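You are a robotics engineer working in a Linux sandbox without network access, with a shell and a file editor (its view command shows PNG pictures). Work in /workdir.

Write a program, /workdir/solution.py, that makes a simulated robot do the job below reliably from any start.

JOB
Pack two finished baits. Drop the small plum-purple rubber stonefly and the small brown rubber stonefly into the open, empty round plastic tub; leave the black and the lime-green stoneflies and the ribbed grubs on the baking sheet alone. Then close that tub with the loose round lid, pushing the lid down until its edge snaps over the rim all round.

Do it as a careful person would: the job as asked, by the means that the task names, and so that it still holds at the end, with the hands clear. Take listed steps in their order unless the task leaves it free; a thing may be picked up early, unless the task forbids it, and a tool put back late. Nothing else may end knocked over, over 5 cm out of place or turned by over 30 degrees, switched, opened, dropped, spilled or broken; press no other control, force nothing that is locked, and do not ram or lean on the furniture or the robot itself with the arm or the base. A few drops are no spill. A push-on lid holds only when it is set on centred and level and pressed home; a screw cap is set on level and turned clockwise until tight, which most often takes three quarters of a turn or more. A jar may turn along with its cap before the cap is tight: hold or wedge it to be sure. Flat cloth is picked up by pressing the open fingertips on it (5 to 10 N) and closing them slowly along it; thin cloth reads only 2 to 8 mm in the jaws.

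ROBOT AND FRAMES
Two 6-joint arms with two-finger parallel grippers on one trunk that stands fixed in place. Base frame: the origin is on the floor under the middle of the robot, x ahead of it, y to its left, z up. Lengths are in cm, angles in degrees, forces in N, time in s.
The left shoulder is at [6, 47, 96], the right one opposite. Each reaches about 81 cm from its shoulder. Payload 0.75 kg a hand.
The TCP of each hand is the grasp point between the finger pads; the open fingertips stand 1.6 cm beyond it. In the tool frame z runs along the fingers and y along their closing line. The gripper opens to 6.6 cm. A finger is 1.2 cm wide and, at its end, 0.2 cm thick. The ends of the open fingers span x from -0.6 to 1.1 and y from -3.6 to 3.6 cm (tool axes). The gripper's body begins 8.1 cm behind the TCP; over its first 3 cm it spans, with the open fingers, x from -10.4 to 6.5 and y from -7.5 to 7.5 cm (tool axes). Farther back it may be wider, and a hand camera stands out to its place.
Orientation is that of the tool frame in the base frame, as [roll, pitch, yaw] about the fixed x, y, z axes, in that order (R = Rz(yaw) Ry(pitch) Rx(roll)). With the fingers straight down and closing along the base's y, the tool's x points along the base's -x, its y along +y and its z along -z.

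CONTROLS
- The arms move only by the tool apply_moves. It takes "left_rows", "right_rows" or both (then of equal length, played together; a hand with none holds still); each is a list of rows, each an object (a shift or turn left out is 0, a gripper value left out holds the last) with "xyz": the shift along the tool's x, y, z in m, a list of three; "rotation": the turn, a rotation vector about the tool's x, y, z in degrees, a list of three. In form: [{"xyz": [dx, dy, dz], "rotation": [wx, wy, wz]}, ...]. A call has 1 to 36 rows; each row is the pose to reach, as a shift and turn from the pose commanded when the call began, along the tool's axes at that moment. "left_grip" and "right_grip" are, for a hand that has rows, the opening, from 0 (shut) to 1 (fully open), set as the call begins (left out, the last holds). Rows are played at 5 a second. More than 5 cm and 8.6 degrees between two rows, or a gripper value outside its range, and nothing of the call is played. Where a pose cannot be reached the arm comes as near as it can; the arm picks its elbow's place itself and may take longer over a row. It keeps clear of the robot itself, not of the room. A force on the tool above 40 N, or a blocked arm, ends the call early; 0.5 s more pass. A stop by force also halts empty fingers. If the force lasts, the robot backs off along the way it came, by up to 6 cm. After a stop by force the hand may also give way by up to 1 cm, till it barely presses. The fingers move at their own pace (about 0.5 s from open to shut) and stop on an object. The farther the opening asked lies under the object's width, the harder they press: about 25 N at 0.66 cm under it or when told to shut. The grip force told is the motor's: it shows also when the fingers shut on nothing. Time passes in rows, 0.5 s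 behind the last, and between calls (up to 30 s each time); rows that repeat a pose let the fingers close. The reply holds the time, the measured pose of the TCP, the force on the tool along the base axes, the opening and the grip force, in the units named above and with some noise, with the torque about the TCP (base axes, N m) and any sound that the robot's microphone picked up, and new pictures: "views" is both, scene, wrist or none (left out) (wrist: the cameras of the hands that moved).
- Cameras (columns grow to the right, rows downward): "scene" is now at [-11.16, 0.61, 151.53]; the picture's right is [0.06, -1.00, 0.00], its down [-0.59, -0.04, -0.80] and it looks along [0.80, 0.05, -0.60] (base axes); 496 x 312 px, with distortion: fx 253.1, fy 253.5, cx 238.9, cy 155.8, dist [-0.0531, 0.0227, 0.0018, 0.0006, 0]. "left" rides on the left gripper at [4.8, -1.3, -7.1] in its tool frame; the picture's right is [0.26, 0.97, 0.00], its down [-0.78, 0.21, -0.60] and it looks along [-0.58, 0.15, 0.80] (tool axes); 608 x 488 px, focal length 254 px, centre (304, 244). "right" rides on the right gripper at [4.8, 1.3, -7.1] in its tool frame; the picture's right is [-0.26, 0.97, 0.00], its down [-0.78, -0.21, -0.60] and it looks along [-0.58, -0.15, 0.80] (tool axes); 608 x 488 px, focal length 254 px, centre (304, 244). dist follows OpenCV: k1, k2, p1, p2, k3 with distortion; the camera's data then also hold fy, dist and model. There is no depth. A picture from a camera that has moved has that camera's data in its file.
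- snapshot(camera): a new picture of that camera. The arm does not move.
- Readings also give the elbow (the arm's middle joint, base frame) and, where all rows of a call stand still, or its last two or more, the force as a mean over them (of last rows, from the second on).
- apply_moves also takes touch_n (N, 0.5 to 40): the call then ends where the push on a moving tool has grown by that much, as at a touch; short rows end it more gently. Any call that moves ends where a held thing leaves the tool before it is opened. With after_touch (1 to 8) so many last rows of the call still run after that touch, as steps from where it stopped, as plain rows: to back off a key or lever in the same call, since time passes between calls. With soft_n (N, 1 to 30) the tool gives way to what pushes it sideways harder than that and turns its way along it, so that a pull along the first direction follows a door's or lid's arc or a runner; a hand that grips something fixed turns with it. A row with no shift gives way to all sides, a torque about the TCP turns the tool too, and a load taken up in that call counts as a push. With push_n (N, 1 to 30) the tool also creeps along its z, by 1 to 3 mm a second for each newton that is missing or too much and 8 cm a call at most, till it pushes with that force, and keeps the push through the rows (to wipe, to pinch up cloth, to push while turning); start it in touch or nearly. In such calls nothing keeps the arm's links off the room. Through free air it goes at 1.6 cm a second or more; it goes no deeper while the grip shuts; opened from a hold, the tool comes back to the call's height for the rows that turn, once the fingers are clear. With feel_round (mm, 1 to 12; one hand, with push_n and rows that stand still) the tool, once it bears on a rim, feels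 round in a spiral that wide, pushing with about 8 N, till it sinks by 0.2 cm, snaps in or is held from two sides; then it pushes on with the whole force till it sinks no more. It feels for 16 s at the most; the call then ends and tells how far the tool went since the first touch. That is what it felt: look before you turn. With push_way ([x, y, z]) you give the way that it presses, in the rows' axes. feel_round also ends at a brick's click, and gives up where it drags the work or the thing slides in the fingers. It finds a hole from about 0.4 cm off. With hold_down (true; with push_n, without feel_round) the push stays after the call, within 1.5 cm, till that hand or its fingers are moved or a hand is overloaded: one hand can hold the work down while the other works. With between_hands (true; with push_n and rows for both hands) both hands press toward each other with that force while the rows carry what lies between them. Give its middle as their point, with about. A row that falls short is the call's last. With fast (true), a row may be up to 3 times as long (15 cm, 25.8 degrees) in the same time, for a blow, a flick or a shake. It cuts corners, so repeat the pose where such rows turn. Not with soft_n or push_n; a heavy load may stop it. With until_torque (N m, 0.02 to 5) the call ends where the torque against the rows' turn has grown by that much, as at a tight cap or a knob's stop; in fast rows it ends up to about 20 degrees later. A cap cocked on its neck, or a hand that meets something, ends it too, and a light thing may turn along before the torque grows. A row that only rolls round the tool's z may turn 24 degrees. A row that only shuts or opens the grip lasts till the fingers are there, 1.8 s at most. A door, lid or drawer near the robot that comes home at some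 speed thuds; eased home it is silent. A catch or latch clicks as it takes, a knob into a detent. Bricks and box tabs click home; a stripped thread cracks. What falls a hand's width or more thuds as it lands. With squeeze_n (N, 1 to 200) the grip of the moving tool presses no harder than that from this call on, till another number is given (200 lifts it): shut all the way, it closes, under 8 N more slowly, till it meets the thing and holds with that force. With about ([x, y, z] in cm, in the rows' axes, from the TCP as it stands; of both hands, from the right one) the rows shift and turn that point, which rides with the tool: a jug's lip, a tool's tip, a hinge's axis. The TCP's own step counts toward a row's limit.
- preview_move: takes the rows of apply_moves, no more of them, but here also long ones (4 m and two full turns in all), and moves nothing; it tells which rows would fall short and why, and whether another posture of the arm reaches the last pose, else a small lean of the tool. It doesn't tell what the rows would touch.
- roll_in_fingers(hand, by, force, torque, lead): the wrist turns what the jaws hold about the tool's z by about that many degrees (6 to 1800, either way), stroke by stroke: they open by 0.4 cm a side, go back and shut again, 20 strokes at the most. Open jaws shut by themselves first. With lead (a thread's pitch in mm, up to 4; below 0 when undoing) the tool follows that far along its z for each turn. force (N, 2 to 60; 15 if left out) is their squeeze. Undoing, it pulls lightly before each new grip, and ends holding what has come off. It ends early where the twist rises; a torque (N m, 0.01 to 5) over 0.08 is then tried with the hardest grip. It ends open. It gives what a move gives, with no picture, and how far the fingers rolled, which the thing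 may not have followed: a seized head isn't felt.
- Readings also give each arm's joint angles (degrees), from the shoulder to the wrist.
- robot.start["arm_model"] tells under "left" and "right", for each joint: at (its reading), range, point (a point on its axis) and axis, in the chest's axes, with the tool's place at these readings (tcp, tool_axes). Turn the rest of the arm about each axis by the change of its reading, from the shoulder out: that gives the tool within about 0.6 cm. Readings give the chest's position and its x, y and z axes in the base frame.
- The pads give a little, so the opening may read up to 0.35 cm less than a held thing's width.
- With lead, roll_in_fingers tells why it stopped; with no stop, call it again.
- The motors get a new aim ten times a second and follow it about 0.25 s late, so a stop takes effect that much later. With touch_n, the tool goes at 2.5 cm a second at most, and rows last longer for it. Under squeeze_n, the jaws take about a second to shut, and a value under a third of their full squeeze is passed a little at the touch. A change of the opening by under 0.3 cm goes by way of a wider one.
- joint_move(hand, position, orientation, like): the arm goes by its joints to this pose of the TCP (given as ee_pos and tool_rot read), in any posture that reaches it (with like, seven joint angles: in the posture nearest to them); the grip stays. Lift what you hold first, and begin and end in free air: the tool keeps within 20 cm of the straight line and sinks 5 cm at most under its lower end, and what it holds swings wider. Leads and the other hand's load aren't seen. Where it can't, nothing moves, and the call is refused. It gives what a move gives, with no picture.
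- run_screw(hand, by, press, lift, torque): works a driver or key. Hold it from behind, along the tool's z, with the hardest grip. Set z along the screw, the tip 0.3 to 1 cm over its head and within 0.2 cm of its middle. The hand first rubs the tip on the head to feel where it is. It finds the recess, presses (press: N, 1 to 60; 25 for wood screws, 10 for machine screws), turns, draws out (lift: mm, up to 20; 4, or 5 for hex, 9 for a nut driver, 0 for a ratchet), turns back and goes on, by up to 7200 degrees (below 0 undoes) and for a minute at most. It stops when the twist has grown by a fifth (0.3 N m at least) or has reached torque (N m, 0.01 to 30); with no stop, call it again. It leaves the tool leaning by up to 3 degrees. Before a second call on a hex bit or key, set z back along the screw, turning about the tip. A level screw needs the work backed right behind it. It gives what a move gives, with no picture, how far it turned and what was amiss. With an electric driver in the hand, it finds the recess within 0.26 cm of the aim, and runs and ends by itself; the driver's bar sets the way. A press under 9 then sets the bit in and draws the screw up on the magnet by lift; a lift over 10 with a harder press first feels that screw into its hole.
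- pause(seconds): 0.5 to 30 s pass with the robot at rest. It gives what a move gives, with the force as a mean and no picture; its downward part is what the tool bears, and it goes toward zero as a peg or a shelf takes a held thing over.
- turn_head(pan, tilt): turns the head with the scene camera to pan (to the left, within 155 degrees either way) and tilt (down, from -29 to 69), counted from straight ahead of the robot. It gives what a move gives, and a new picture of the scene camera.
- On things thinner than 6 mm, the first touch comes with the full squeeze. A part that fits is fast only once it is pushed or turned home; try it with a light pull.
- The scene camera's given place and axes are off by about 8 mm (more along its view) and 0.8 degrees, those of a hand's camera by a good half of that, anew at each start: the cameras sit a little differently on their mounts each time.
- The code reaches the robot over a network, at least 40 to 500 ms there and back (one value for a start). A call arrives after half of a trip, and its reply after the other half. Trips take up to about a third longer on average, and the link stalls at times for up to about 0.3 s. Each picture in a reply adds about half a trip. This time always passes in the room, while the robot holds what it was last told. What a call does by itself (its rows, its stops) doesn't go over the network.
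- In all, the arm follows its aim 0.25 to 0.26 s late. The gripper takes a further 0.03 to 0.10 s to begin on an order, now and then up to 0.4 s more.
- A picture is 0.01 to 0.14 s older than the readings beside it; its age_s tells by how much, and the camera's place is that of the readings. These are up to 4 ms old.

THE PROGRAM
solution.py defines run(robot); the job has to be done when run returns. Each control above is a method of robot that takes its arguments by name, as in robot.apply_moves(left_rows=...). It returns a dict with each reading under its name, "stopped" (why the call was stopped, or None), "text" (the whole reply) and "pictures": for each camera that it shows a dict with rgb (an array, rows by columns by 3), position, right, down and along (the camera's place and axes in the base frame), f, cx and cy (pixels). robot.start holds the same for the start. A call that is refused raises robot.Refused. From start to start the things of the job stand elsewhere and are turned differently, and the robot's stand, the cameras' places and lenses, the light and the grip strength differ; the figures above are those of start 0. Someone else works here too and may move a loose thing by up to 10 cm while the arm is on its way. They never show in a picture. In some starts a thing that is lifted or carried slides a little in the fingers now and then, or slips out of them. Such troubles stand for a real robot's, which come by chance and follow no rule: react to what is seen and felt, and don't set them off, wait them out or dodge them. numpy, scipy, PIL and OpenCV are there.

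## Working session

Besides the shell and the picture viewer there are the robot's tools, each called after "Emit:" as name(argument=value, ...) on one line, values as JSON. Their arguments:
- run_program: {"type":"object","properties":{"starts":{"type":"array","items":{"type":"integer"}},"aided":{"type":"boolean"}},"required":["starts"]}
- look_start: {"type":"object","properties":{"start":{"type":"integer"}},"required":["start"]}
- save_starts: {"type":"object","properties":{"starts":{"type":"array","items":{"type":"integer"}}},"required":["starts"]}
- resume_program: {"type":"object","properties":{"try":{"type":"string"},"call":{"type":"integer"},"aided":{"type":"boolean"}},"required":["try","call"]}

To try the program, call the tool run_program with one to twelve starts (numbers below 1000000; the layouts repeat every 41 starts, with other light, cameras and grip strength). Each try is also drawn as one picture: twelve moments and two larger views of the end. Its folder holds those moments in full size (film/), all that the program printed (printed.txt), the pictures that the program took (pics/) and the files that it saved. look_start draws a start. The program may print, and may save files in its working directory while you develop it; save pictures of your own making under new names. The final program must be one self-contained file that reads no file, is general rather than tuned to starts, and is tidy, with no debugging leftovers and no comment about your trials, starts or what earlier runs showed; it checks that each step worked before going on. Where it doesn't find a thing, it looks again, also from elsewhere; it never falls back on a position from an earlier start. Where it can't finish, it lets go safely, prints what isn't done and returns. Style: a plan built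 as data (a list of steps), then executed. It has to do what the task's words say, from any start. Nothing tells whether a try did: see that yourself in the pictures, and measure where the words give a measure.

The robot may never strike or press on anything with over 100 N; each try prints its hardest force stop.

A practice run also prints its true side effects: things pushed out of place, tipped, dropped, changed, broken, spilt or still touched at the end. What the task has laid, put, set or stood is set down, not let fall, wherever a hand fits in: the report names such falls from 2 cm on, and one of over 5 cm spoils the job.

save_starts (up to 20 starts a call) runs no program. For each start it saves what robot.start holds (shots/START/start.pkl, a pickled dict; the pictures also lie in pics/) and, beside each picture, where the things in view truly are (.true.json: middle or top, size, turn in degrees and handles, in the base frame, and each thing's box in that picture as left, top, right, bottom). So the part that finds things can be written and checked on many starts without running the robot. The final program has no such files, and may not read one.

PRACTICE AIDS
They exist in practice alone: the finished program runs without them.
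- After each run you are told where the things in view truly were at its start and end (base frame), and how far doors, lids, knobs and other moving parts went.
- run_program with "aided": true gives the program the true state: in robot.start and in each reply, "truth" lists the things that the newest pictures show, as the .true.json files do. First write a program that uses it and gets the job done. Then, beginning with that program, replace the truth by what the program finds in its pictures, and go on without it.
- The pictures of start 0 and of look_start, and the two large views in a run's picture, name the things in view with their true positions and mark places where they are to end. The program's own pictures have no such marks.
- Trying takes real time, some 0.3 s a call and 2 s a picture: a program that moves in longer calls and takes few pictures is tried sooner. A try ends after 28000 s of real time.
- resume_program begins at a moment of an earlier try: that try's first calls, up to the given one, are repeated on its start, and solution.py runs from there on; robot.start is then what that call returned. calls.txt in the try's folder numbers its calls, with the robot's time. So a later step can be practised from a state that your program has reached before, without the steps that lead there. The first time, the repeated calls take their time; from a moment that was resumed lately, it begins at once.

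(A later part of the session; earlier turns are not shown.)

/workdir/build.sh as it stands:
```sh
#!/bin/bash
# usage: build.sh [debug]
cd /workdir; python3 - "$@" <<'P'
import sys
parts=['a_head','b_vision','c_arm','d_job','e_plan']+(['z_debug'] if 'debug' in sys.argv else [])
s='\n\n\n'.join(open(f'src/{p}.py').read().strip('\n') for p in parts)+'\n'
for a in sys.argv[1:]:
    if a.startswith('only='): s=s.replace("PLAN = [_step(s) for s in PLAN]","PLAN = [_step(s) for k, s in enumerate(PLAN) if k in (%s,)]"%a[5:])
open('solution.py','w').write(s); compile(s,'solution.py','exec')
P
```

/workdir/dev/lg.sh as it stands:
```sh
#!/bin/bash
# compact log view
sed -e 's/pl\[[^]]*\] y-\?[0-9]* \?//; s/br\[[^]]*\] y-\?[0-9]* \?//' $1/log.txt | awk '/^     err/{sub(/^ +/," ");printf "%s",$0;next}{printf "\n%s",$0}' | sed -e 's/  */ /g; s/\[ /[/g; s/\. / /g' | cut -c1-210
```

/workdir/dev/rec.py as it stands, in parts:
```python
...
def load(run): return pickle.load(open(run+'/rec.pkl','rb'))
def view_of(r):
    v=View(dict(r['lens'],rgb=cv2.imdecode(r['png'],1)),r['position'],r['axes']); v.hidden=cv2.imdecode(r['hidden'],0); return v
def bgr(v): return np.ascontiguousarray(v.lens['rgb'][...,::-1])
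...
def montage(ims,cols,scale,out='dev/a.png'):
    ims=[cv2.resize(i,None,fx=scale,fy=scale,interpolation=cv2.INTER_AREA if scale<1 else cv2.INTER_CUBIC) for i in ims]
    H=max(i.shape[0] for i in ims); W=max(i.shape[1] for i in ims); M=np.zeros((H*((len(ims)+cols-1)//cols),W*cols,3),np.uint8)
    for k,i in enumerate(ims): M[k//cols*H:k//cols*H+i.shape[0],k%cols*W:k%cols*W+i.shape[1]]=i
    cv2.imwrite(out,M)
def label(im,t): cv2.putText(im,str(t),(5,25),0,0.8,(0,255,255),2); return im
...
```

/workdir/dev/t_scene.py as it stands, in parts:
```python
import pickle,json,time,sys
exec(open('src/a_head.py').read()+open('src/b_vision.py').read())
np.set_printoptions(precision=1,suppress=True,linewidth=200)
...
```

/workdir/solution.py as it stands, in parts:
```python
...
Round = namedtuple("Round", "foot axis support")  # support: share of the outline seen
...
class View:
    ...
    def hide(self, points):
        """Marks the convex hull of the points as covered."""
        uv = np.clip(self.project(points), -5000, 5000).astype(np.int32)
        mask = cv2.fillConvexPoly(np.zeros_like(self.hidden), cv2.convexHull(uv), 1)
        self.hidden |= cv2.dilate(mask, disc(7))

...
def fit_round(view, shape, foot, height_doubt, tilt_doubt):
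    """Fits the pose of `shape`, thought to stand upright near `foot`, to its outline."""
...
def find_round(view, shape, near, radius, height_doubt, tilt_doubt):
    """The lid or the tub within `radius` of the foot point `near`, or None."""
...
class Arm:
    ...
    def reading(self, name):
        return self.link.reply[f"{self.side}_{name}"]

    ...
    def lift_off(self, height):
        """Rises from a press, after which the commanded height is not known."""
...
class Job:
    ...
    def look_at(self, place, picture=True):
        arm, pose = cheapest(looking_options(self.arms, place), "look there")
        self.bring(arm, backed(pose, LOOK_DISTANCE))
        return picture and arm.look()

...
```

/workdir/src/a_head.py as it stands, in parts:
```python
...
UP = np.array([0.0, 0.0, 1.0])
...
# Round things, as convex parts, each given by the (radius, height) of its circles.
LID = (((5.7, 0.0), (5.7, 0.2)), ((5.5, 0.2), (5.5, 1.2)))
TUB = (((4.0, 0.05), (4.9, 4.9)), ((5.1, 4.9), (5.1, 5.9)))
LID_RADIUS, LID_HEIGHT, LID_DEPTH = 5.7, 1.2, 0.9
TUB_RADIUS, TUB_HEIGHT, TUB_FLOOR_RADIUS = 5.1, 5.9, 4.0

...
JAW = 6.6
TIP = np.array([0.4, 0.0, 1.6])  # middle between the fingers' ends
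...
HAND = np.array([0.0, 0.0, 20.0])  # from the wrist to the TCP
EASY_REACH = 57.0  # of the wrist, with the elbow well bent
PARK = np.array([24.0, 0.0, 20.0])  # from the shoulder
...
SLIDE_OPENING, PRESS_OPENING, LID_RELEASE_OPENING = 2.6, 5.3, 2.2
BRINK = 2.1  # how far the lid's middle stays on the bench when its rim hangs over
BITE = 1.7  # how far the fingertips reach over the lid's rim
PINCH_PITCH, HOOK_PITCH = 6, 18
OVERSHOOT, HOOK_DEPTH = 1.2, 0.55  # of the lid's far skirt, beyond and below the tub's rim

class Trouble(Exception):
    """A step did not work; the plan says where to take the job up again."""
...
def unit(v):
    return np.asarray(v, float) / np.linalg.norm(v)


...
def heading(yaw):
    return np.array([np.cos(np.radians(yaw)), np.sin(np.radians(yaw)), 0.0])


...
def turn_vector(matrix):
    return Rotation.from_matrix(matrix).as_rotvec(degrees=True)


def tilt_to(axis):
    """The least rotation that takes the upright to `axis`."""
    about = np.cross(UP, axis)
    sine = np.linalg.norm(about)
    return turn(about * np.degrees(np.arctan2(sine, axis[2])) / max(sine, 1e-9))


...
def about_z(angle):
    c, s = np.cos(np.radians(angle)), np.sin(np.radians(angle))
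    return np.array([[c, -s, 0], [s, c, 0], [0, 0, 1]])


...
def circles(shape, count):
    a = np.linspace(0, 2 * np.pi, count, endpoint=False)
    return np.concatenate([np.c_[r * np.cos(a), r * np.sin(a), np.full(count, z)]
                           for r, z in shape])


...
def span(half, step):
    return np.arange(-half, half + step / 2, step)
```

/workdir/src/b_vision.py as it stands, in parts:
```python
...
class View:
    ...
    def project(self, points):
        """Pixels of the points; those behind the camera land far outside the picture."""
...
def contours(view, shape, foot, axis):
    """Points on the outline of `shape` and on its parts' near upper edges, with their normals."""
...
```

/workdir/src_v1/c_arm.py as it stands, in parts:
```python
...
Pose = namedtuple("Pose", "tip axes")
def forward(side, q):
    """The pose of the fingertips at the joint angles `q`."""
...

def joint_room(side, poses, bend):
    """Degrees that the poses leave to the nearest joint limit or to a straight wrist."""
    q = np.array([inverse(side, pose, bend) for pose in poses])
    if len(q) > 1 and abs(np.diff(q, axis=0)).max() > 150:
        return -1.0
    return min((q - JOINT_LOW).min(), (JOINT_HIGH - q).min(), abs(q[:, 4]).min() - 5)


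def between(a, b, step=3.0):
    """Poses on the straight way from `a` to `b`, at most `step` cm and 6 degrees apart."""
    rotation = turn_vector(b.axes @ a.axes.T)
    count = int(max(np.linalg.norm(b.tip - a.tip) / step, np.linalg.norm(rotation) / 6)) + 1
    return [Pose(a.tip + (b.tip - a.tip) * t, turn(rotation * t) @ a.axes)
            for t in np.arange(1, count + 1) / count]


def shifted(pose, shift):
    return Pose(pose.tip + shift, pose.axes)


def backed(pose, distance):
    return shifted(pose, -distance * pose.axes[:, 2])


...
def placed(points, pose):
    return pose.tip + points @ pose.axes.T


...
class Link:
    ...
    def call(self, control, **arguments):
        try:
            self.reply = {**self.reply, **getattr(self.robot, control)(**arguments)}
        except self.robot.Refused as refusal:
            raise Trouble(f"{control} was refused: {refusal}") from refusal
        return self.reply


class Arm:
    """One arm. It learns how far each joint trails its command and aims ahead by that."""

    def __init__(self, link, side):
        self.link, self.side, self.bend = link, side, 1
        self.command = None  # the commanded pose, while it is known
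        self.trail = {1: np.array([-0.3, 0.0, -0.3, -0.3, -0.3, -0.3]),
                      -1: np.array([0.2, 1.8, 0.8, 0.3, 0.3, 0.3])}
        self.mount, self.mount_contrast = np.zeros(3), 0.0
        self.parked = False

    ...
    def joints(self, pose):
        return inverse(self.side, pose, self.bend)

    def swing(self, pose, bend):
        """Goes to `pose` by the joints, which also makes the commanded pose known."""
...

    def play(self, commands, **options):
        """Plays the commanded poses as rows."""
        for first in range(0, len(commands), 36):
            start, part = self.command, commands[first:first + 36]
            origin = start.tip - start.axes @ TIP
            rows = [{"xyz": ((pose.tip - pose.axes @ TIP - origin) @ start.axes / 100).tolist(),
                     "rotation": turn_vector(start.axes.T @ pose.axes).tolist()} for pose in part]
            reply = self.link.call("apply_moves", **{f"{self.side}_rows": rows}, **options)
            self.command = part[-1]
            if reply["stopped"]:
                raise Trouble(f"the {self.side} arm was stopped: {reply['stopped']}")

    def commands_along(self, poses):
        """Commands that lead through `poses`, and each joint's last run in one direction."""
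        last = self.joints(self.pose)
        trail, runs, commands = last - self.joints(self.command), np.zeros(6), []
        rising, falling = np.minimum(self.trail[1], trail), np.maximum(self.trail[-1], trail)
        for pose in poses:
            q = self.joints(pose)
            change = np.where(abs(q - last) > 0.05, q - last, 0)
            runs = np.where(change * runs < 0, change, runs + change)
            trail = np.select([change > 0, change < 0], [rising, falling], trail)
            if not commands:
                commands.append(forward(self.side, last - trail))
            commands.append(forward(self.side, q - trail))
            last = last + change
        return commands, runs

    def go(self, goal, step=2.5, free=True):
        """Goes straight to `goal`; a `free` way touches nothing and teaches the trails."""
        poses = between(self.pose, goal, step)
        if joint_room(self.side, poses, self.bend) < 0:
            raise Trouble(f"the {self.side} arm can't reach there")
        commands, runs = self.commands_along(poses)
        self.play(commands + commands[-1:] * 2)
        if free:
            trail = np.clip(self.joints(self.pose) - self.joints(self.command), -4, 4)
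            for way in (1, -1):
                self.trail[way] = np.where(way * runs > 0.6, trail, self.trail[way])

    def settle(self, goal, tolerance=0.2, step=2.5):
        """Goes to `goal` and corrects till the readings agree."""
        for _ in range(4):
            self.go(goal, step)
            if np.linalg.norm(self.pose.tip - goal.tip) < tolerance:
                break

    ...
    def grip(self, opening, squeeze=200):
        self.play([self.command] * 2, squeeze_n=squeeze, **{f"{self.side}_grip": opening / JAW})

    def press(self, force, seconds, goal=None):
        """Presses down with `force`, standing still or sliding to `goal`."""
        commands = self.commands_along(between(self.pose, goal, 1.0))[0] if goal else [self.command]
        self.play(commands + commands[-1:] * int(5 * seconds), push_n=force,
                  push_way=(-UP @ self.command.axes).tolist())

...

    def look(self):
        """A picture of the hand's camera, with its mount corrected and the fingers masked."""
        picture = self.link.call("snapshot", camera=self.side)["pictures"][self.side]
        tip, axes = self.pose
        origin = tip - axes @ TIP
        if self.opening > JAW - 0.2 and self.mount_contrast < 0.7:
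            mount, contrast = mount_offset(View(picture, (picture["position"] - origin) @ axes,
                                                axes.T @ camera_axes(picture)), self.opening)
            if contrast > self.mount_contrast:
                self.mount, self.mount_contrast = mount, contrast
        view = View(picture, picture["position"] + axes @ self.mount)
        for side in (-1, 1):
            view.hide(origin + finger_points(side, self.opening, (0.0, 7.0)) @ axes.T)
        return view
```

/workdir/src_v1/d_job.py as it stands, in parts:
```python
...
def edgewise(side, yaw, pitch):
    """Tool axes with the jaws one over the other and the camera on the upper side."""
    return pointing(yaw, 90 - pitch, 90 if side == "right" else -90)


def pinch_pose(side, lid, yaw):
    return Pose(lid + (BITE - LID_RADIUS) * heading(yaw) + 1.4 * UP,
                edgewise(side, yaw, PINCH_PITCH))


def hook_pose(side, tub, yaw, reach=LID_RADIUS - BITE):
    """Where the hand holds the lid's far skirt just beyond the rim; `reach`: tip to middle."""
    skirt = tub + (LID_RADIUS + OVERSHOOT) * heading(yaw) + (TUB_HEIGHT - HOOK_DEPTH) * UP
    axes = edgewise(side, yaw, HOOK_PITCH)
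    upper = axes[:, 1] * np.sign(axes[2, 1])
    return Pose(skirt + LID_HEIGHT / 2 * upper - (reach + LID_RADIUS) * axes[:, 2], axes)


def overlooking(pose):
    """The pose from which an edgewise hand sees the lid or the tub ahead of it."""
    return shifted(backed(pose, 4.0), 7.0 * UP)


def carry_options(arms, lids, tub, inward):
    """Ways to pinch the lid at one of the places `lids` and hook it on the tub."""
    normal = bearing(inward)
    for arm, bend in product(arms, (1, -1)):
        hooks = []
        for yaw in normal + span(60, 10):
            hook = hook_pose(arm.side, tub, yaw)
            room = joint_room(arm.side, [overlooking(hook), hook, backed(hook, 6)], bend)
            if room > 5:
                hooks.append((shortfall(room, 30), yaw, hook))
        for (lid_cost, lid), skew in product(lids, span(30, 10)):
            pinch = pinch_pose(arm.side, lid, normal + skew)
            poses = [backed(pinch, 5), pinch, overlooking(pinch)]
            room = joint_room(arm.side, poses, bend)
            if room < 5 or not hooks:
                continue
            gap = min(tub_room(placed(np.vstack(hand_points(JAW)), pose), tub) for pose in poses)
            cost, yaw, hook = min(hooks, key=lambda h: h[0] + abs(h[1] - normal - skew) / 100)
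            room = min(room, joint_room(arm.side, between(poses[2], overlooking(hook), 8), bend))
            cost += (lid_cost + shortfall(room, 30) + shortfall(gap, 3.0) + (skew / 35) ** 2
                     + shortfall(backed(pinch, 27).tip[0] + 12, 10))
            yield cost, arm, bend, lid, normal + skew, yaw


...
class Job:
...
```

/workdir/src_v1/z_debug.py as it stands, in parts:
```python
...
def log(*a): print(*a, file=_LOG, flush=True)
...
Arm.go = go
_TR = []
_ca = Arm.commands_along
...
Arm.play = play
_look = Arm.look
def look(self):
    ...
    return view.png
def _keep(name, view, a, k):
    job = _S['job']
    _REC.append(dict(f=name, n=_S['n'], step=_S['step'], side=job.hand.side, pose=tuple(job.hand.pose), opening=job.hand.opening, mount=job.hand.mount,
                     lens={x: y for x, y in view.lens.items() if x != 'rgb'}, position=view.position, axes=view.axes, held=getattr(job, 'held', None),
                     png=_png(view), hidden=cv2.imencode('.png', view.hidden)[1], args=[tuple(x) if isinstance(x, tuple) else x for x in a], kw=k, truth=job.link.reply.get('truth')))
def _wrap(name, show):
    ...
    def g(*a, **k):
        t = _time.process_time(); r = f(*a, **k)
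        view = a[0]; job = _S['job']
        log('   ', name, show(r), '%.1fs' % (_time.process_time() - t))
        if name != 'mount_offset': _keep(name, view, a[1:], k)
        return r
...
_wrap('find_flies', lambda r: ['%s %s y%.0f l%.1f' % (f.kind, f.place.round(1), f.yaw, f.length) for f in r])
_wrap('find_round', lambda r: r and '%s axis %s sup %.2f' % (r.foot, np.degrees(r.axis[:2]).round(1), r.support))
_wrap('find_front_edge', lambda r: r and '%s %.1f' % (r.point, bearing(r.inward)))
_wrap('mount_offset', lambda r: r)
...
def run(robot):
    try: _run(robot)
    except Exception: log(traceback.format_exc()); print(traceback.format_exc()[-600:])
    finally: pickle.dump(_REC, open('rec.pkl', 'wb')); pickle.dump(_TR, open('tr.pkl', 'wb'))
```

```bash
cd /workdir; python3 - <<'E'
s=open('src/a_head.py').read()
s=s.replace("""LID = (((5.7, 0.0), (5.7, 0.2)), ((5.5, 0.2), (5.5, 1.2)))
TUB = (((4.0, 0.05), (4.9, 4.9)), ((5.1, 4.9), (5.1, 5.9)))
LID_RADIUS, LID_HEIGHT, LID_DEPTH = 5.7, 1.2, 0.9
""","""LID = (((5.7, 0.0), (5.7, 0.2)), ((5.6, 0.2), (5.49, 1.2)))
TUB = (((4.24, 0.36), (4.99, 4.86)), ((5.1, 4.86), (5.1, 5.9)))
LID_RADIUS, LID_HEIGHT, SKIRT_RADIUS, SEAT_HEIGHT = 5.7, 1.2, 5.4, 5.1
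""")
s=s.replace("""EASY_REACH =""","""# Degrees by which a joint trails its command, rising and falling: unloaded, and per cm of lever.
TRAIL = np.array([[-0.11, -0.53, -0.05, -0.18, -0.27, -0.13], [0.14, 0.05, 0.82, 0.14, 0.23, 0.2]])
TRAIL_BY_LEVER = np.array([[0, 0.017, 0, 0.08, 0.065, 0], [0, 0.052, 0, 0.08, 0.065, 0]])
EASY_REACH =""")
s=s.replace("""BRINK = 2.1 ""","""BRINK = 2.8 """).replace("BITE = 1.7  # how far the fingertips reach over the lid's rim","BITE = 0.62  # of the fingertips on the lid: so shallow that they pass outside the tub's rim")
s=s.replace("PINCH_PITCH, HOOK_PITCH = 6, 18","PINCH_PITCH, HOOK_PITCH = 5, 14").replace("OVERSHOOT, HOOK_DEPTH = 1.2, 0.55","OVERSHOOT, HOOK_DEPTH = 0.9, 0.55")
open('src/a_head.py','w').write(s)

s=open('src/c_arm.py').read()
s=s.replace('''def joint_room(''','''def trails(side, q):
    """How far each joint trails its command at `q`, when it rises and when it falls."""
    heights = np.array([backed(forward(side, q + change), 16).tip[2]
                        for change in np.eye(7, 6, -1)])
    return TRAIL + TRAIL_BY_LEVER * np.degrees(heights[0] - heights[1:])


def joint_room(''')
s=s.replace('''"""One arm. It learns how far each joint trails its command and aims ahead by that."""''','''"""One arm. Its soft joints trail their commands, so it aims ahead by that much."""''')
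i=s.index("        self.trail = {1:"); j=s.index("        self.mount, self.mount_contrast = np.zeros")
s=s[:i]+s[j:]
i=s.index("    def play("); j=s.index("    def settle(")
s=s[:i]+'''    def play(self, commands, **options):
        """Plays the commanded poses as rows."""
        commands = [pose for a, b in zip([self.command] + commands, commands)
                    for pose in between(a, b, 4.0, 8.0)]
        for first in range(0, len(commands), 36):
            start, part = self.command, commands[first:first + 36]
            origin = start.tip - start.axes @ TIP
            rows = [{"xyz": ((pose.tip - pose.axes @ TIP - origin) @ start.axes / 100).tolist(),
                     "rotation": turn_vector(start.axes.T @ pose.axes).tolist()} for pose in part]
            reply = self.link.call("apply_moves", **{f"{self.side}_rows": rows}, **options)
            self.command = part[-1]
            if reply["stopped"]:
                raise Trouble(f"the {self.side} arm was stopped: {reply['stopped']}")

    def commands_along(self, poses):
        """The commands that lead through `poses`; the first takes up the joints' slack."""
        last = self.joints(self.pose)
        trail, commands = last - self.joints(self.command), []
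        beyond = np.clip(trail - trails(self.side, last), [[-0.7], [0]], [[0], [0.7]])
        for pose in poses:
            q = self.joints(pose)
            change = np.where(abs(q - last) > 0.08, q - last, 0)
            trail = np.select([change > 0, change < 0], list(trails(self.side, q) + beyond), trail)
            if not commands:
                commands.append(forward(self.side, last - trail))
            commands.append(forward(self.side, q - trail))
            last = last + change
        return commands

    def go(self, goal, step=2.5):
        """Goes straight to `goal`, by `step` cm a row."""
        poses = between(self.pose, goal, step)
        if joint_room(self.side, poses, self.bend) < 0:
            raise Trouble(f"the {self.side} arm can't reach there")
        commands = self.commands_along(poses)
        self.play(commands + commands[-1:] * 2)

'''+s[j:]
s=s.replace('''def between(a, b, step=3.0):
    """Poses on the straight way from `a` to `b`, at most `step` cm and 6 degrees apart."""''','''def between(a, b, step=3.0, angle=6.0):
    """Poses on the straight way from `a` to `b`, at most `step` and `angle` apart."""''').replace("np.linalg.norm(rotation) / 6)","np.linalg.norm(rotation) / angle)")
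s=s.replace("self.commands_along(between(self.pose, goal, 1.0))[0] if","self.commands_along(between(self.pose, goal, 1.0)) if")
s=s.replace('''    def look(self):
        """A picture of the hand's camera, with its mount corrected and the fingers masked."""''','''    def look(self):
        """A picture of the hand's camera, with its mount corrected and the fingers masked."""''')
open('src/c_arm.py','w').write(s)

s=open('src/d_job.py').read()
i=s.index("def pinch_pose"); j=s.index("def overlooking")
s=s[:i]+'''def pinch_pose(side, lid, yaw):
    """Where the hand pinches the `lid`, which then still leans on its far edge."""
    axes, rotation = edgewise(side, yaw, PINCH_PITCH), tilt_to(lid.axis)
    height = LID_HEIGHT / 2 + 2 * LID_RADIUS * np.sin(np.radians(PINCH_PITCH))
    return Pose(lid.foot + rotation @ ((BITE - LID_RADIUS) * heading(yaw) + height * UP),
                rotation @ axes)


def pinched_lid(side):
    """The lid as it is meant to lie in the fingers, in tool axes from their tip."""
    upper = UP @ edgewise(side, 0, 0)
    return Round(np.array([0, 0, LID_RADIUS - BITE]) - LID_HEIGHT / 2 * upper, upper, 1.0)


def carried(lid, pose):
    return Round(placed(lid.foot, pose), pose.axes @ lid.axis, lid.support)


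def in_hand(lid, pose):
    return Round((lid.foot - pose.tip) @ pose.axes, lid.axis @ pose.axes, lid.support)


def bite_on(lid):
    """How far the fingertips reach over the edge of a `lid` that is given from their tip."""
    return LID_RADIUS - np.linalg.norm(np.cross(lid.foot, lid.axis))


def hook_pose(side, tub, yaw, lid, gap):
    """Where the hand holds the far skirt of its `lid` `gap` cm beyond the rim and below it."""
    axes = edgewise(side, yaw, HOOK_PITCH)
    skirt = lid.foot + SKIRT_RADIUS * unit(np.eye(3)[2] - lid.axis[2] * lid.axis)
    tip = (TUB_RADIUS + gap) * heading(yaw) + (TUB_HEIGHT - HOOK_DEPTH) * UP - axes @ skirt
    return Pose(tub.foot + tilt_to(tub.axis) @ tip, tilt_to(tub.axis) @ axes)


def standing(foot):
    return Round(foot, UP, 1.0)


'''+s[j:]
s=s.replace("hook = hook_pose(arm.side, tub, yaw)","hook = hook_pose(arm.side, standing(tub), yaw, pinched_lid(arm.side), OVERSHOOT)")
s=s.replace("pinch = pinch_pose(arm.side, lid, normal + skew)","pinch = pinch_pose(arm.side, standing(lid), normal + skew)")
open('src/d_job.py','w').write(s)

s=open('src/z_debug.py').read()
i=s.index("_TR = []"); j=s.index("_look = Arm.look")
s=s[:i]+s[j:]
s=s.replace("; pickle.dump(_TR, open('tr.pkl', 'wb'))","")
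s=s.replace("_wrap('find_front_edge'","_wrap('fit_round', lambda r: '%s axis %s sup %.2f' % (r.foot, np.degrees(r.axis[:2]).round(1), r.support))\n_wrap('find_front_edge'")
s=s.replace("_wrap('find_round', lambda r: r and '%s axis %s sup %.2f' % (r.foot, np.degrees(r.axis[:2]).round(1), r.support))","_wrap('find_round', lambda r: r and 'ok')")
s=s.replace("args=[tuple(x) if isinstance(x, tuple) else x for x in a], kw=k,","args=[tuple(x) if isinstance(x, tuple) else x for x in a], kw=k, out=tuple(out) if isinstance(out, tuple) else None,").replace("def _keep(name, view, a, k):","def _keep(name, view, a, k, out=None):").replace("_keep(name, view, a[1:], k)","_keep(name, view, a[1:], k, r)").replace("held=getattr(job, 'held', None),","")
open('src/z_debug.py','w').write(s)
E
cat > dev/x5.py <<'E'
def rel(lid,tub,yaw):
    R=tilt_to(tub.axis)@about_z(yaw); a=lid.axis@R; f=(lid.foot-tub.foot)@R
    sk=f+SKIRT_RADIUS*unit(np.eye(3)[0]-a[0]*a)
    log('     REL foot',f,'axis',np.degrees(a[:2]),'gap %.2f depth %.2f'%(sk[0]-TUB_RADIUS,TUB_HEIGHT-sk[2]))
def run(robot):
  try:
    job=Job(robot); A=job.hand=job.arms[1]; A.swing(A.pose,-1); yaw=30; h=heading(yaw)
    A.mount=np.array([-0.56,-0.48,0.52]); A.mount_contrast=1
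    lid=standing(np.array([29.1,-2.75,94.1])); tub=standing(np.array([31.5,13.4,93.7]))
    for k in range(5):
        lid=fit_round(A.look(),LID,lid.foot,(0.4,0.4,3),lid.axis)
        pinch=pinch_pose('right',lid,yaw); e=(pinch.tip-A.pose.tip)@A.pose.axes; log('  e',e,'bite',bite_on(in_hand(lid,A.pose)))
        if abs(e[2])<0.08 and np.hypot(*e[:2])<0.4: break
        A.go(pinch,1.0)
    A.grip(0.0); held=pinched_lid('right')
    def see(both):
        nonlocal held,tub
        v=A.look(); hid=v.hidden.copy(); v.hidden[:]=0
        e=carried(held,A.pose); lid=fit_round(v,LID,e.foot,(0.3,0.3,3),e.axis); held=in_hand(lid,A.pose)
        log('  held',held.foot,np.degrees(held.axis),'bite %.2f'%bite_on(held))
        if both:
            v.hidden=hid; v.hide(lid.foot+circles(LID[0]+LID[1],30)@tilt_to(lid.axis).T)
            tub=fit_round(v,TUB,tub.foot,(0.5,0.5,3),tub.axis); rel(lid,tub,yaw)
    see(0)
    A.go(shifted(A.pose,8*UP+2*heading(0))); see(0)
    H=lambda gap:hook_pose('right',tub,yaw,held,gap)
    A.go(overlooking(H(OVERSHOOT))); see(1)
    A.settle(shifted(H(OVERSHOOT),2*UP),0.3); see(1)
    A.settle(H(OVERSHOOT),0.2,0.7); see(1)
    A.go(H(0.3),0.3); see(1)
    A.go(H(-0.3),0.3); see(1)
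    g=A.pose
    A.grip(3.0); see(1)
    A.grip(JAW); see(1)
    A.go(shifted(g,-1.0*UP-0.2*h),0.3); see(1)
    A.go(shifted(g,-0.8*UP-2*h),0.5); A.look()
  except Exception: log(traceback.format_exc())
  finally: pickle.dump(_REC, open('rec.pkl', 'wb'))
E
./build.sh debug; cat dev/x5.py >> solution.py
```

```text
(no output)
```

Emit:
resume_program(try="012_start1", call=40, aided=true)

```text
start 1: the program ran to its end; ended at 123 s after 26 calls; force stops 0; side effects: none; picture: runs/020_start1/film.png
truly, at the start (base frame, cm): plum stonefly middle [48.0, 14.9, 94.3], turned 144.0 degrees; bait tub middle [32.2, 14.1, 97.0], turned 81.0 degrees; brown stonefly middle [45.3, 20.6, 94.3], turned -118.0 degrees; jug cap middle [61.9, 17.0, 101.2], turned -90.0 degrees; tub lid middle [42.0, -5.0, 94.6], turned -90.0 degrees; tool drawer middle [43.6, -32.4, 83.5], slid to 0.0 (shut 0.0, open 30.0); tub lid middle [62.9, 14.7, 99.9], turned -90.0 degrees; hook drawer middle [43.6, 10.4, 83.5], slid to 0.0 (shut 0.0, open 30.0); plastisol puck middle [62.9, 14.7, 96.7], turned -90.0 degrees; bait tub middle [62.9, 14.7, 97.4], turned -90.0 degrees; chartreuse bottle cap middle [56.0, -82.0, 108.0], turned -90.0 degrees
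truly, at the end (base frame, cm): bait tub middle [31.8, 13.9, 97.0], turned 81.0 degrees; brown stonefly middle [45.3, 20.6, 94.3], turned -118.0 degrees; tub lid middle [31.8, 13.9, 99.7], turned -90.0 degrees; hook drawer middle [43.6, 10.4, 83.5], slid to 0.0 (shut 0.0, open 30.0); jug cap middle [61.9, 17.0, 101.2], turned -90.0 degrees; tub lid middle [62.9, 14.7, 99.9], turned -90.0 degrees; plastisol puck middle [62.9, 14.7, 96.7], turned -90.0 degrees; bait tub middle [62.9, 14.7, 97.4], turned -90.0 degrees; amber grub middle [65.3, -3.8, 94.9]
truly, parts that move: tool drawer slides from 0 (shut) to 300 (open) mm: 0 at the start, 0 to 0 on the way, 0 at the end; hook drawer slides from 0 (shut) to 300 (open) mm: 0 at the start, 0 to 0 on the way, 0 at the end
```

```bash
cd /workdir; R=$(ls -d runs/* | tail -1); echo $R; dev/lg.sh $R
```

```text
runs/020_start1

#1 t86 r jm tip [21.97 -6.6 95.58] op 6.61 q [95 16 132 -108 73 -119.]
#2 snapshot right tub[32.2, 14.1, 97.0] t0 lid[28.5, -1.5, 94.6] t0
 fit_round [29.07 -2.71 94.26] axis [-0.7 -1.4] sup 0.77 0.5s
 e [-0.14 0.46 2.95] bite -2.3617889068673117
#3 t89 r r6 tip [24.61 -5.22 95.75] op 6.61 q [90 18 130 65 -72 63.] err [-0.04 0.06 0.01] [0.2 -0.1 -0 ]
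#4 snapshot right tub[32.2, 14.1, 97.0] t0 lid[28.5, -1.5, 94.6] t0
 fit_round [29.03 -2.62 94.37] axis [-0.7 -1.6] sup 0.77 0.5s
 e [0.02 0.08 0.01] bite 0.6062689009312097
#5 t91 r r2 {'right_grip': 0.0} tip [24.61 -5.12 95.71] op 1.08 q [90 18 130 65 -71 62.]
#6 snapshot right tub[32.2, 14.1, 97.0] t0 lid[28.6, -1.4, 95.1] t5
 fit_round [29.14 -2.54 94.67] axis [4.7 1.1] sup 0.83 0.4s
 held [-0.05 -0.7 5.27] [-0.5 57.29 0.96] bite 0.42
#7 t94 r r7 tip [26.58 -5.14 103.64] op 1.08 q [86 5 127 68 -63 47.] err [-0.03 -0.02 -0.08] [-0.3 0.1 0.1]
#8 snapshot right tub[32.2, 14.1, 97.0] t0 lid[30.6, -1.4, 103.2] t4
 fit_round [31.06 -2.63 102.58] axis [4.9 1.5] sup 0.82 0.4s
 held [-0.1 -0.7 5.2] [-0.42 57.28 1.08] bite 0.49
#9 t97 r r10 tip [24.64 9.47 110.47] op 1.08 q [89 21 81 99 -58 6.] err [0.09 -0.03 0.11] [0.2 0.1 -0.2]
#10 snapshot right tub[32.2, 14.1, 97.0] t0 lid[28.7, 12.9, 109.5] t13
 fit_round [28.93 11.83 108.5 ] axis [13.1 7 ] sup 0.86 0.5s
 held [-0.1 -0.73 5.23] [-0.26 57.29 1.02] bite 0.45
 fit_round [31.71 13.18 93.52] axis [2.7 -0.5] sup 0.79 0.5s
 REL foot [-3.63 0.69 14.84] axis [12.78 1.22] gap -3.47 depth -7.73
#11 t101 r r6 tip [28.5 11.07 104.41] op 1.08 q [84 27 81 96 -51 13.] err [-0.02 -0.05 0.02] [-0 -0.2 -0.1]
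#12 snapshot right tub[32.2, 14.1, 97.0] t0 lid[32.5, 14.5, 103.2] t16
 fit_round [32.7 13.42 102.27] axis [15.6 6.8] sup 0.87 0.5s
 held [-0.12 -0.73 5.22] [-0.3 57.28 1.15] bite 0.46
 fit_round [32.06 13.18 93.73] axis [2.4 -0.8] sup 0.48 0.5s
 REL foot [0.43 0.17 8.56] axis [15.25 -0.15] gap 0.53 depth -1.22
#13 t104 r r6 tip [28.77 11.17 102.62] op 1.08 q [84 29 83 93 -50 17.] err [-0.04 0.05 0.04] [0.1 0.1 0.1]
#14 snapshot right tub[32.2, 14.1, 97.0] t0 lid[32.7, 14.7, 101.3] t16
 fit_round [32.99 13.56 100.49] axis [15.5 6.5] sup 0.87 0.4s
 held [-0.12 -0.73 5.25] [-0.25 57.28 1.15] bite 0.44
 fit_round [32.12 13.16 93.82] axis [2.2 -1 ] sup 0.42 0.5s
 REL foot [0.79 0.14 6.69] axis [15.31 -0.24] gap 0.89 depth 0.65
#15 t107 r r6 tip [28.35 10.73 102.58] op 1.08 q [84 28 84 92 -51 18.] err [0.04 -0.03 -0.09] [-0.1 0.1 0 ]
#16 snapshot right tub[32.2, 14.1, 97.0] t0 lid[32.3, 14.2, 101.3] t16
 fit_round [32.58 13.14 100.5 ] axis [15.3 6.6] sup 0.86 0.5s
 held [-0.1 -0.7 5.25] [-0.14 57.28 1.2 ] bite 0.44
 fit_round [32.14 13.17 93.86] axis [2.1 -1 ] sup 0.41 0.5s
 REL foot [0.21 -0.01 6.64] axis [15.28 -0.06] gap 0.31 depth 0.70
#17 t110 r r6 tip [27.87 10.41 102.76] op 1.08 q [85 27 86 92 -52 19.] err [0.07 -0.01 0.06] [0.1 -0.1 0 ]
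#18 snapshot right tub[31.8, 13.9, 97.0] t0 lid[31.8, 13.9, 101.5] t15
 fit_round [32.11 12.8 100.69] axis [15 6.2] sup 0.86 0.5s
 held [-0.12 -0.72 5.24] [-0.19 57.28 1.15] bite 0.44
 fit_round [31.78 12.92 93.83] axis [2.1 -1.1] sup 0.44 0.5s
 REL foot [0.08 -0.02 6.86] axis [14.92 -0.17] gap 0.19 depth 0.44
#19 t113 r r2 {'right_grip': 0.4545454545454546} tip [27.82 10.35 102.75] op 2.99 q [85 27 86 92 -52 19.]
#20 snapshot right tub[31.8, 13.9, 97.0] t0 lid[31.8, 13.8, 100.8] t14
 fit_round [32 12.73 101.16] axis [18.2 5.6] sup 0.47 0.6s
 held [-0.07 -0.26 5.06] [-2.33 57.13 3.68] bite 0.64
 fit_round [31.78 12.92 93.77] axis [2.4 -0.9] sup 0.45 0.4s
 REL foot [-0.11 -0.02 7.4 ] axis [17.09 -2.39] gap -0.05 depth 0.11
#21 t116 r r2 {'right_grip': 1.0} tip [27.83 10.32 102.92] op 6.57 q [85 27 86 92 -52 19.]
#22 snapshot right tub[31.8, 13.9, 97.0] t0 lid[31.8, 13.9, 99.7] t0
 fit_round [32.03 12.55 101.34] axis [17.5 5.1] sup 0.37 0.5s
 held [-0.21 -0.29 5 ] [-2.47 57.16 2.98] bite 0.69
 fit_round [31.76 12.88 93.68] axis [4 -0.3] sup 0.44 0.5s
 REL foot [-0.36 -0.12 7.66] axis [14.52 -2.12] gap -0.24 depth -0.40
#23 t119 r r7 tip [27.66 10.34 101.78] op 6.57 q [85 28 86 91 -52 21.] err [-0.03 0.03 0.01] [0.2 0.1 -0.2]
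#24 snapshot right tub[31.8, 13.9, 97.0] t0 lid[31.8, 13.9, 99.7] t0
 fit_round [32.1 12.07 100.51] axis [17 5.8] sup 0.43 0.5s
 held [-0.75 0.04 4.87] [-1.37 57.21 2.75] bite 0.78
 fit_round [31.73 12.85 93.65] axis [4.8 -0.1] sup 0.47 0.5s
 REL foot [-0.56 -0.57 6.87] axis [13.7 -1.15] gap -0.42 depth 0.32
#25 t123 r r7 tip [26.22 9.35 101.83] op 6.57 q [87 26 90 90 -54 23.] err [0.08 -0.06 -0.14] [-0.1 -0.3 -0.2]
#26 snapshot right tub[31.8, 13.9, 97.0] t0 lid[31.8, 13.9, 99.7] t0
```

```bash
cd /workdir; cat > dev/fits.py <<'E'
import sys; sys.path.insert(0,'dev')
from rec import *
run,cols,scale=sys.argv[1],int(sys.argv[2]),float(sys.argv[3]); ns=list(map(int,sys.argv[4:])); ims={}
for r in load(run):
    if r['n'] in ns:
        v=view_of(r)
        if r['n'] not in ims: ims[r['n']]=label(bgr(v),r['n'])
        if r['f']=='fit_round':
            f=Round(*r['out'])
            for p in v.project(next(contours(v,r['args'][0],f.foot,f.axis)))[::2]: cv2.circle(ims[r['n']],tuple(map(int,np.round(p*8))),6,(0,0,255),-1,cv2.LINE_AA,3)
        if r['f']=='find_front_edge' and r['out']:
            p,i=r['out']; a=v.project(p+np.cross(UP,i)*span(15,1)[:,None]).astype(np.int32); cv2.polylines(ims[r['n']],[a],False,(0,255,0),1)
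crop=os.environ.get('CROP'); ims=list(ims.values())
if crop: a,b,c,d=map(int,crop.split(',')); ims=[label(i[b:d,a:c].copy(),n) for i,n in zip(ims,ns)]
montage(ims,cols,scale)
E
CROP=100,0,450,330 python3 dev/fits.py runs/020_start1 4 1.3 6 12 18 20 22 24 26
```

```text
(no output)
```

View /workdir/dev/a.png

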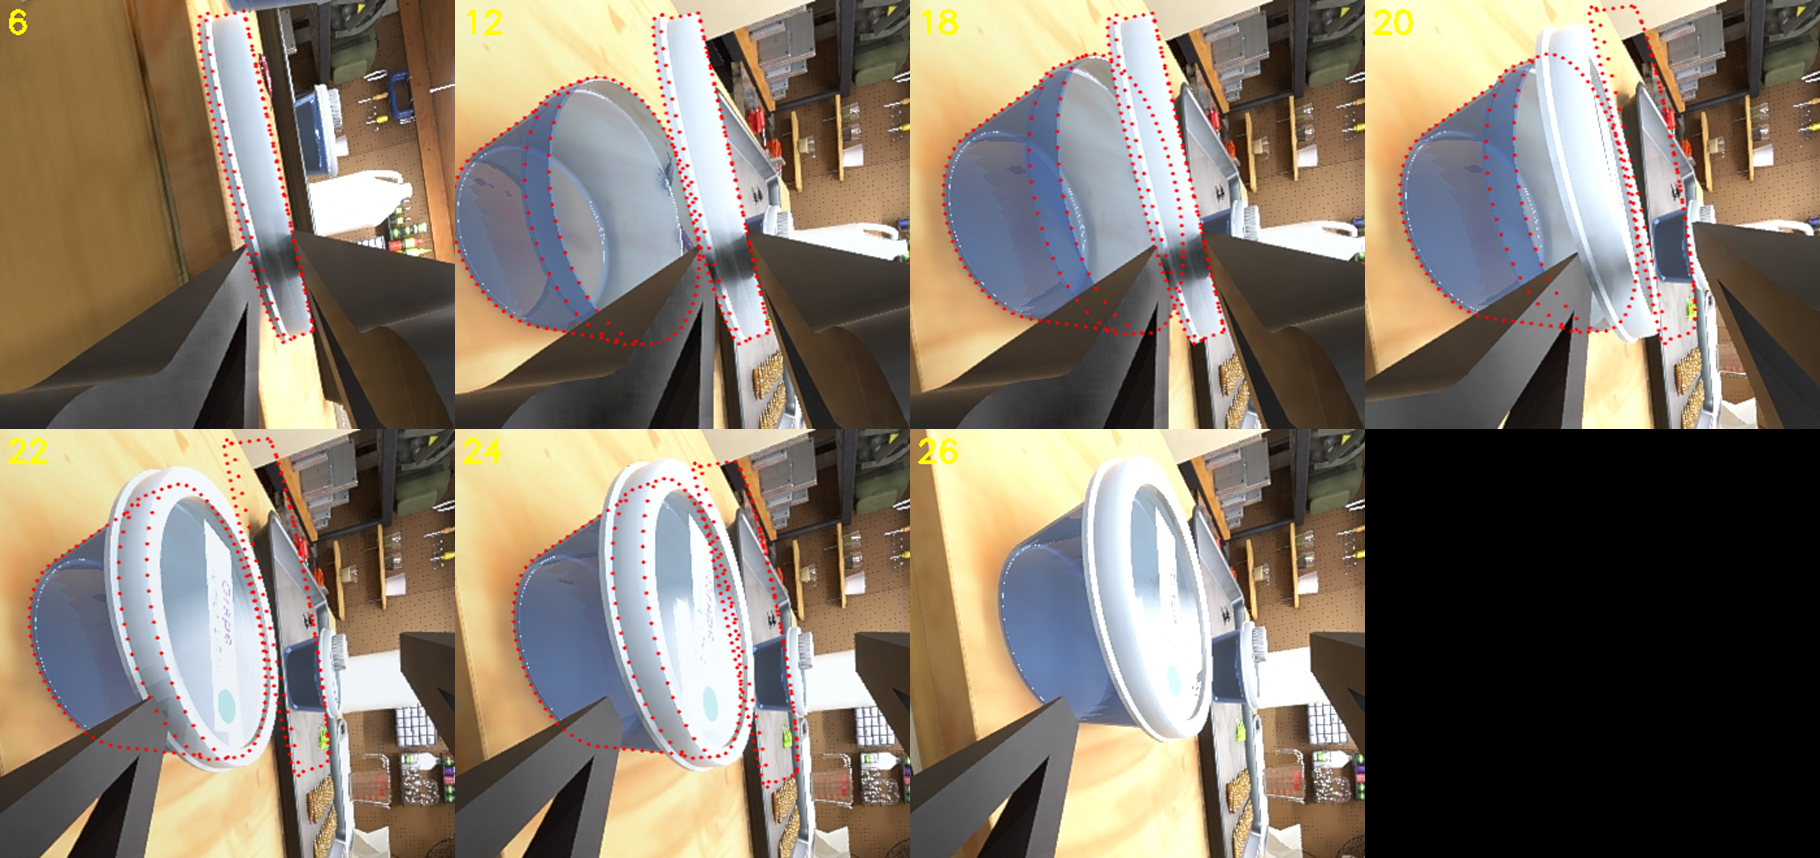

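```bash
cd /workdir; tail -2 runs/020_start1/calls.txt | cut -c1-150; cat > dev/x8.py <<'E'
def run(robot):
  try:
    job=Job(robot); A=job.hand=job.arms[1]; A.bend=-1; A.command=A.pose; job.arms[0].parked=True
    A.go(shifted(A.pose,10*UP-2*heading(30)))
    c=np.array([31.8,12.9,99.0]); job.look_at(c,False); B=job.hand; B.grip(JAW)
    lid=find_round(B.look(),LID,c,4,0.7,4); B.grip(5.3); ax=B.pose.axes
    def press(off,roll,force):
        B.settle(Pose(lid.foot+off+2.5*UP,about_z(roll)@ax),0.3); B.press(force,3.0); log(job.link.reply['text'].replace('\n',' | ')[-330:] if 'heard' in job.link.reply['text'] else '', B.reading('force')); B.lift_off(2); B.look()
    press(0*UP,0,6); press(0*UP,0,12); press(0*UP,0,20); press(0*UP,90,20); press(0*UP,45,28); press(0*UP,-45,28)
    B.go(shifted(B.pose,8*UP)); B.grip(JAW); find_round(B.look(),LID,c,4,0.7,4)
  except Exception: log(traceback.format_exc())
  finally: pickle.dump(_REC, open('rec.pkl', 'wb'))
E
./build.sh debug; cat dev/x8.py >> solution.py
```

```text
65 122.6 s apply_moves
66 122.7 s snapshot
```

Emit:
resume_program(try="020_start1", call=66, aided=true)

```text
start 1: the program ran to its end; ended at 200 s after 42 calls; force stops 1, the hardest at 40 N; side effects: tub/cap is still touched; picture: runs/021_start1/film.png
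truly, at the start (base frame, cm): plum stonefly middle [48.0, 14.9, 94.3], turned 144.0 degrees; bait tub middle [32.2, 14.1, 97.0], turned 81.0 degrees; brown stonefly middle [45.3, 20.6, 94.3], turned -118.0 degrees; jug cap middle [61.9, 17.0, 101.2], turned -90.0 degrees; tub lid middle [42.0, -5.0, 94.6], turned -90.0 degrees; tool drawer middle [43.6, -32.4, 83.5], slid to 0.0 (shut 0.0, open 30.0); tub lid middle [62.9, 14.7, 99.9], turned -90.0 degrees; hook drawer middle [43.6, 10.4, 83.5], slid to 0.0 (shut 0.0, open 30.0); plastisol puck middle [62.9, 14.7, 96.7], turned -90.0 degrees; bait tub middle [62.9, 14.7, 97.4], turned -90.0 degrees; chartreuse bottle cap middle [56.0, -82.0, 108.0], turned -90.0 degrees
truly, at the end (base frame, cm): plum stonefly middle [48.0, 14.9, 94.3], turned 144.0 degrees; bait tub middle [31.3, 14.3, 97.0], turned 81.0 degrees; brown stonefly middle [45.3, 20.6, 94.3], turned -118.0 degrees; tub lid middle [31.2, 14.3, 99.7], turned -90.0 degrees; hook drawer middle [43.6, 10.4, 83.5], slid to 0.0 (shut 0.0, open 30.0); jug cap middle [61.9, 17.0, 101.2], turned -90.0 degrees; tub lid middle [62.9, 14.7, 99.9], turned -90.0 degrees; plastisol puck middle [62.9, 14.7, 96.7], turned -90.0 degrees; bait tub middle [62.9, 14.7, 97.4], turned -90.0 degrees; amber grub middle [65.3, -3.8, 94.9]; tool drawer middle [43.6, -32.4, 83.5], slid to 0.0 (shut 0.0, open 30.0); olive grub middle [68.0, -4.6, 94.9], turned -88.0 degrees; baking sheet middle [72.0, 5.6, 95.2], turned -88.0 degrees; olive grub middle [70.0, -4.6, 94.9], turned -88.0 degrees; olive grub middle [66.6, -12.1, 94.9], turned -88.0 degrees; chartreuse bottle cap middle [56.0, -82.0, 108.0], turned -90.0 degrees
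truly, parts that move: tool drawer slides from 0 (shut) to 300 (open) mm: 0 at the start, 0 to 0 on the way, 0 at the end; hook drawer slides from 0 (shut) to 300 (open) mm: 0 at the start, 0 to 0 on the way, 0 at the end
```

```bash
cd /workdir; R=$(ls -d runs/* | tail -1); echo $R; dev/lg.sh $R | grep -v -e ' r[0-9]* tip' -e ' jm ' | cut -c1-400
```

```text
runs/021_start1

#7 t138 l r2 {'left_grip': 1.0} tip [31.21 13.73 109.94] op 6.6 q [-53 10 66 0 99 -0.]
#8 snapshot left tub[31.8, 13.8, 97.0] t0 lid[31.8, 13.9, 99.7] t0
 mount_offset (array([-0.3 , 0.08, 0.06]), np.float32(0.6525763)) 0.2s
 fit_round [31.12 12.94 98.97] axis [0.4 2.3] sup 0.92 0.2s
 find_round ok 0.2s
#9 t140 l r2 {'left_grip': 0.8030303030303031} tip [31.22 13.7 109.95] op 5.3 q [-53 10 66 0 99 0.]
#11 t146 l r16 {'push_n': 6} tip [31.02 12.81 100.35] op 5.27 q [-54 10 86 0 79 -1.]
 [-3.7, 5.8, 4.6]
#15 snapshot left tub[31.7, 13.9, 97.0] t0 lid[31.7, 13.9, 99.7] t0
#17 t155 l r16 {'push_n': 12} tip [31.22 12.91 100.37] op 5.27 q [-54 8 88 0 76 -1.]
 [5.2, -8.5, 18.5]
#21 snapshot left tub[31.5, 14.0, 97.0] t0 lid[31.5, 14.0, 99.7] t0
#23 t164 l r16 {'push_n': 20} tip [31.33 12.51 100.41] op 5.25 q [-54 9 87 0 77 -0.]
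 [4.9, -5.0, 29.1]
#27 snapshot left tub[31.4, 14.1, 97.0] t0 lid[31.4, 14.2, 99.7] t0
#29 t176 l r16 {'push_n': 20} tip [31.2 12.64 100.26] op 5.32 q [-56 12 83 5 84 -93.]
 [5.4, -9.3, 30.0]
#33 snapshot left tub[31.3, 14.2, 97.0] t0 lid[31.3, 14.2, 99.7] t0
#35 t187 l r16 {'push_n': 28} tip [31.29 12.95 100.31] op 5.34 q [-55 7 89 4 76 -48.]
 [3.3, -7.1, 35.5]
#40 snapshot left tub[31.2, 14.5, 97.0] t0 lid[31.2, 14.5, 99.7] t0
#42 t200 l r16 {'push_n': 28} tip [31.3 12.62 100.56] op 5.31 q [-52 9 86 -4 78 46.] stopped in row 16 (left hand): the force on the tool passed its limit at 40 N (the readings are from after the stop); the com
Traceback (most recent call last):
 File "solution.py", line 1190, in run
 press(0*UP,0,6); press(0*UP,0,12); press(0*UP,0,20); press(0*UP,90,20); press(0*UP,45,28); press(0*UP,-45,28)
 ~~~~~^^^^^^^^^^^^^
 File "solution.py", line 1189, in press
 B.settle(Pose(lid.foot+off+2.5*UP,about_z(roll)@ax),0.3); B.press(force,3.0); log(job.link.reply['text'].replace('\n',' | ')[-330:] if 'heard' in job.link.reply['text'] else '', B.reading('force')); B.lift_off
 ~~~~~~~^^^^^^^^^^^
 File "solution.py", line 629, in press
 self.play(commands + commands[-1:] * int(5 * seconds), push_n=force,
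 ~~~~~~~~~^^^^^^^^^^^^^^^^^^^^^^^^^^^^^^^^^^^^^^^^^^^^^^^^^^^^^^^^^^^
 File "solution.py", line 576, in play
 raise Trouble(f"the {self.side} arm was stopped: {reply['stopped']}")
<run_path>.Trouble: the left arm was stopped: stopped in row 16 (left hand): the force on the tool passed its limit at 40 N (the readings are from after the stop); the commanded pose is now the measured one
```

```bash
cd /workdir; grep -l snap\\b runs/*/printed.txt runs/*/log.txt; grep -n "heard" runs/021_start1/log.txt | head; for r in $(grep -l 'heard: snap' runs/*/printed.txt); do echo $r; grep -n -B14 -A6 'heard: snap' $r | cut -c1-260; d=$(dirname $r); tail -32 $d/solution.py | cut -c1-200; done
```

```text
runs/008_start1/log.txt
runs/021_start1/log.txt
29:#18 t156 l r3  tip [ 30.98  13.27 101.24] op 5.29 q [-54.   8.  86.   0.  79.  -1.] heard: snap
66:    B.settle(Pose(lid.foot+off+2.5*UP,about_z(roll)@ax),0.3); B.press(force,3.0); log(job.link.reply['text'].replace('\n',' | ')[-330:] if 'heard' in job.link.reply['text'] else '', B.reading('force')); B.lift_off(2); B.look()
```

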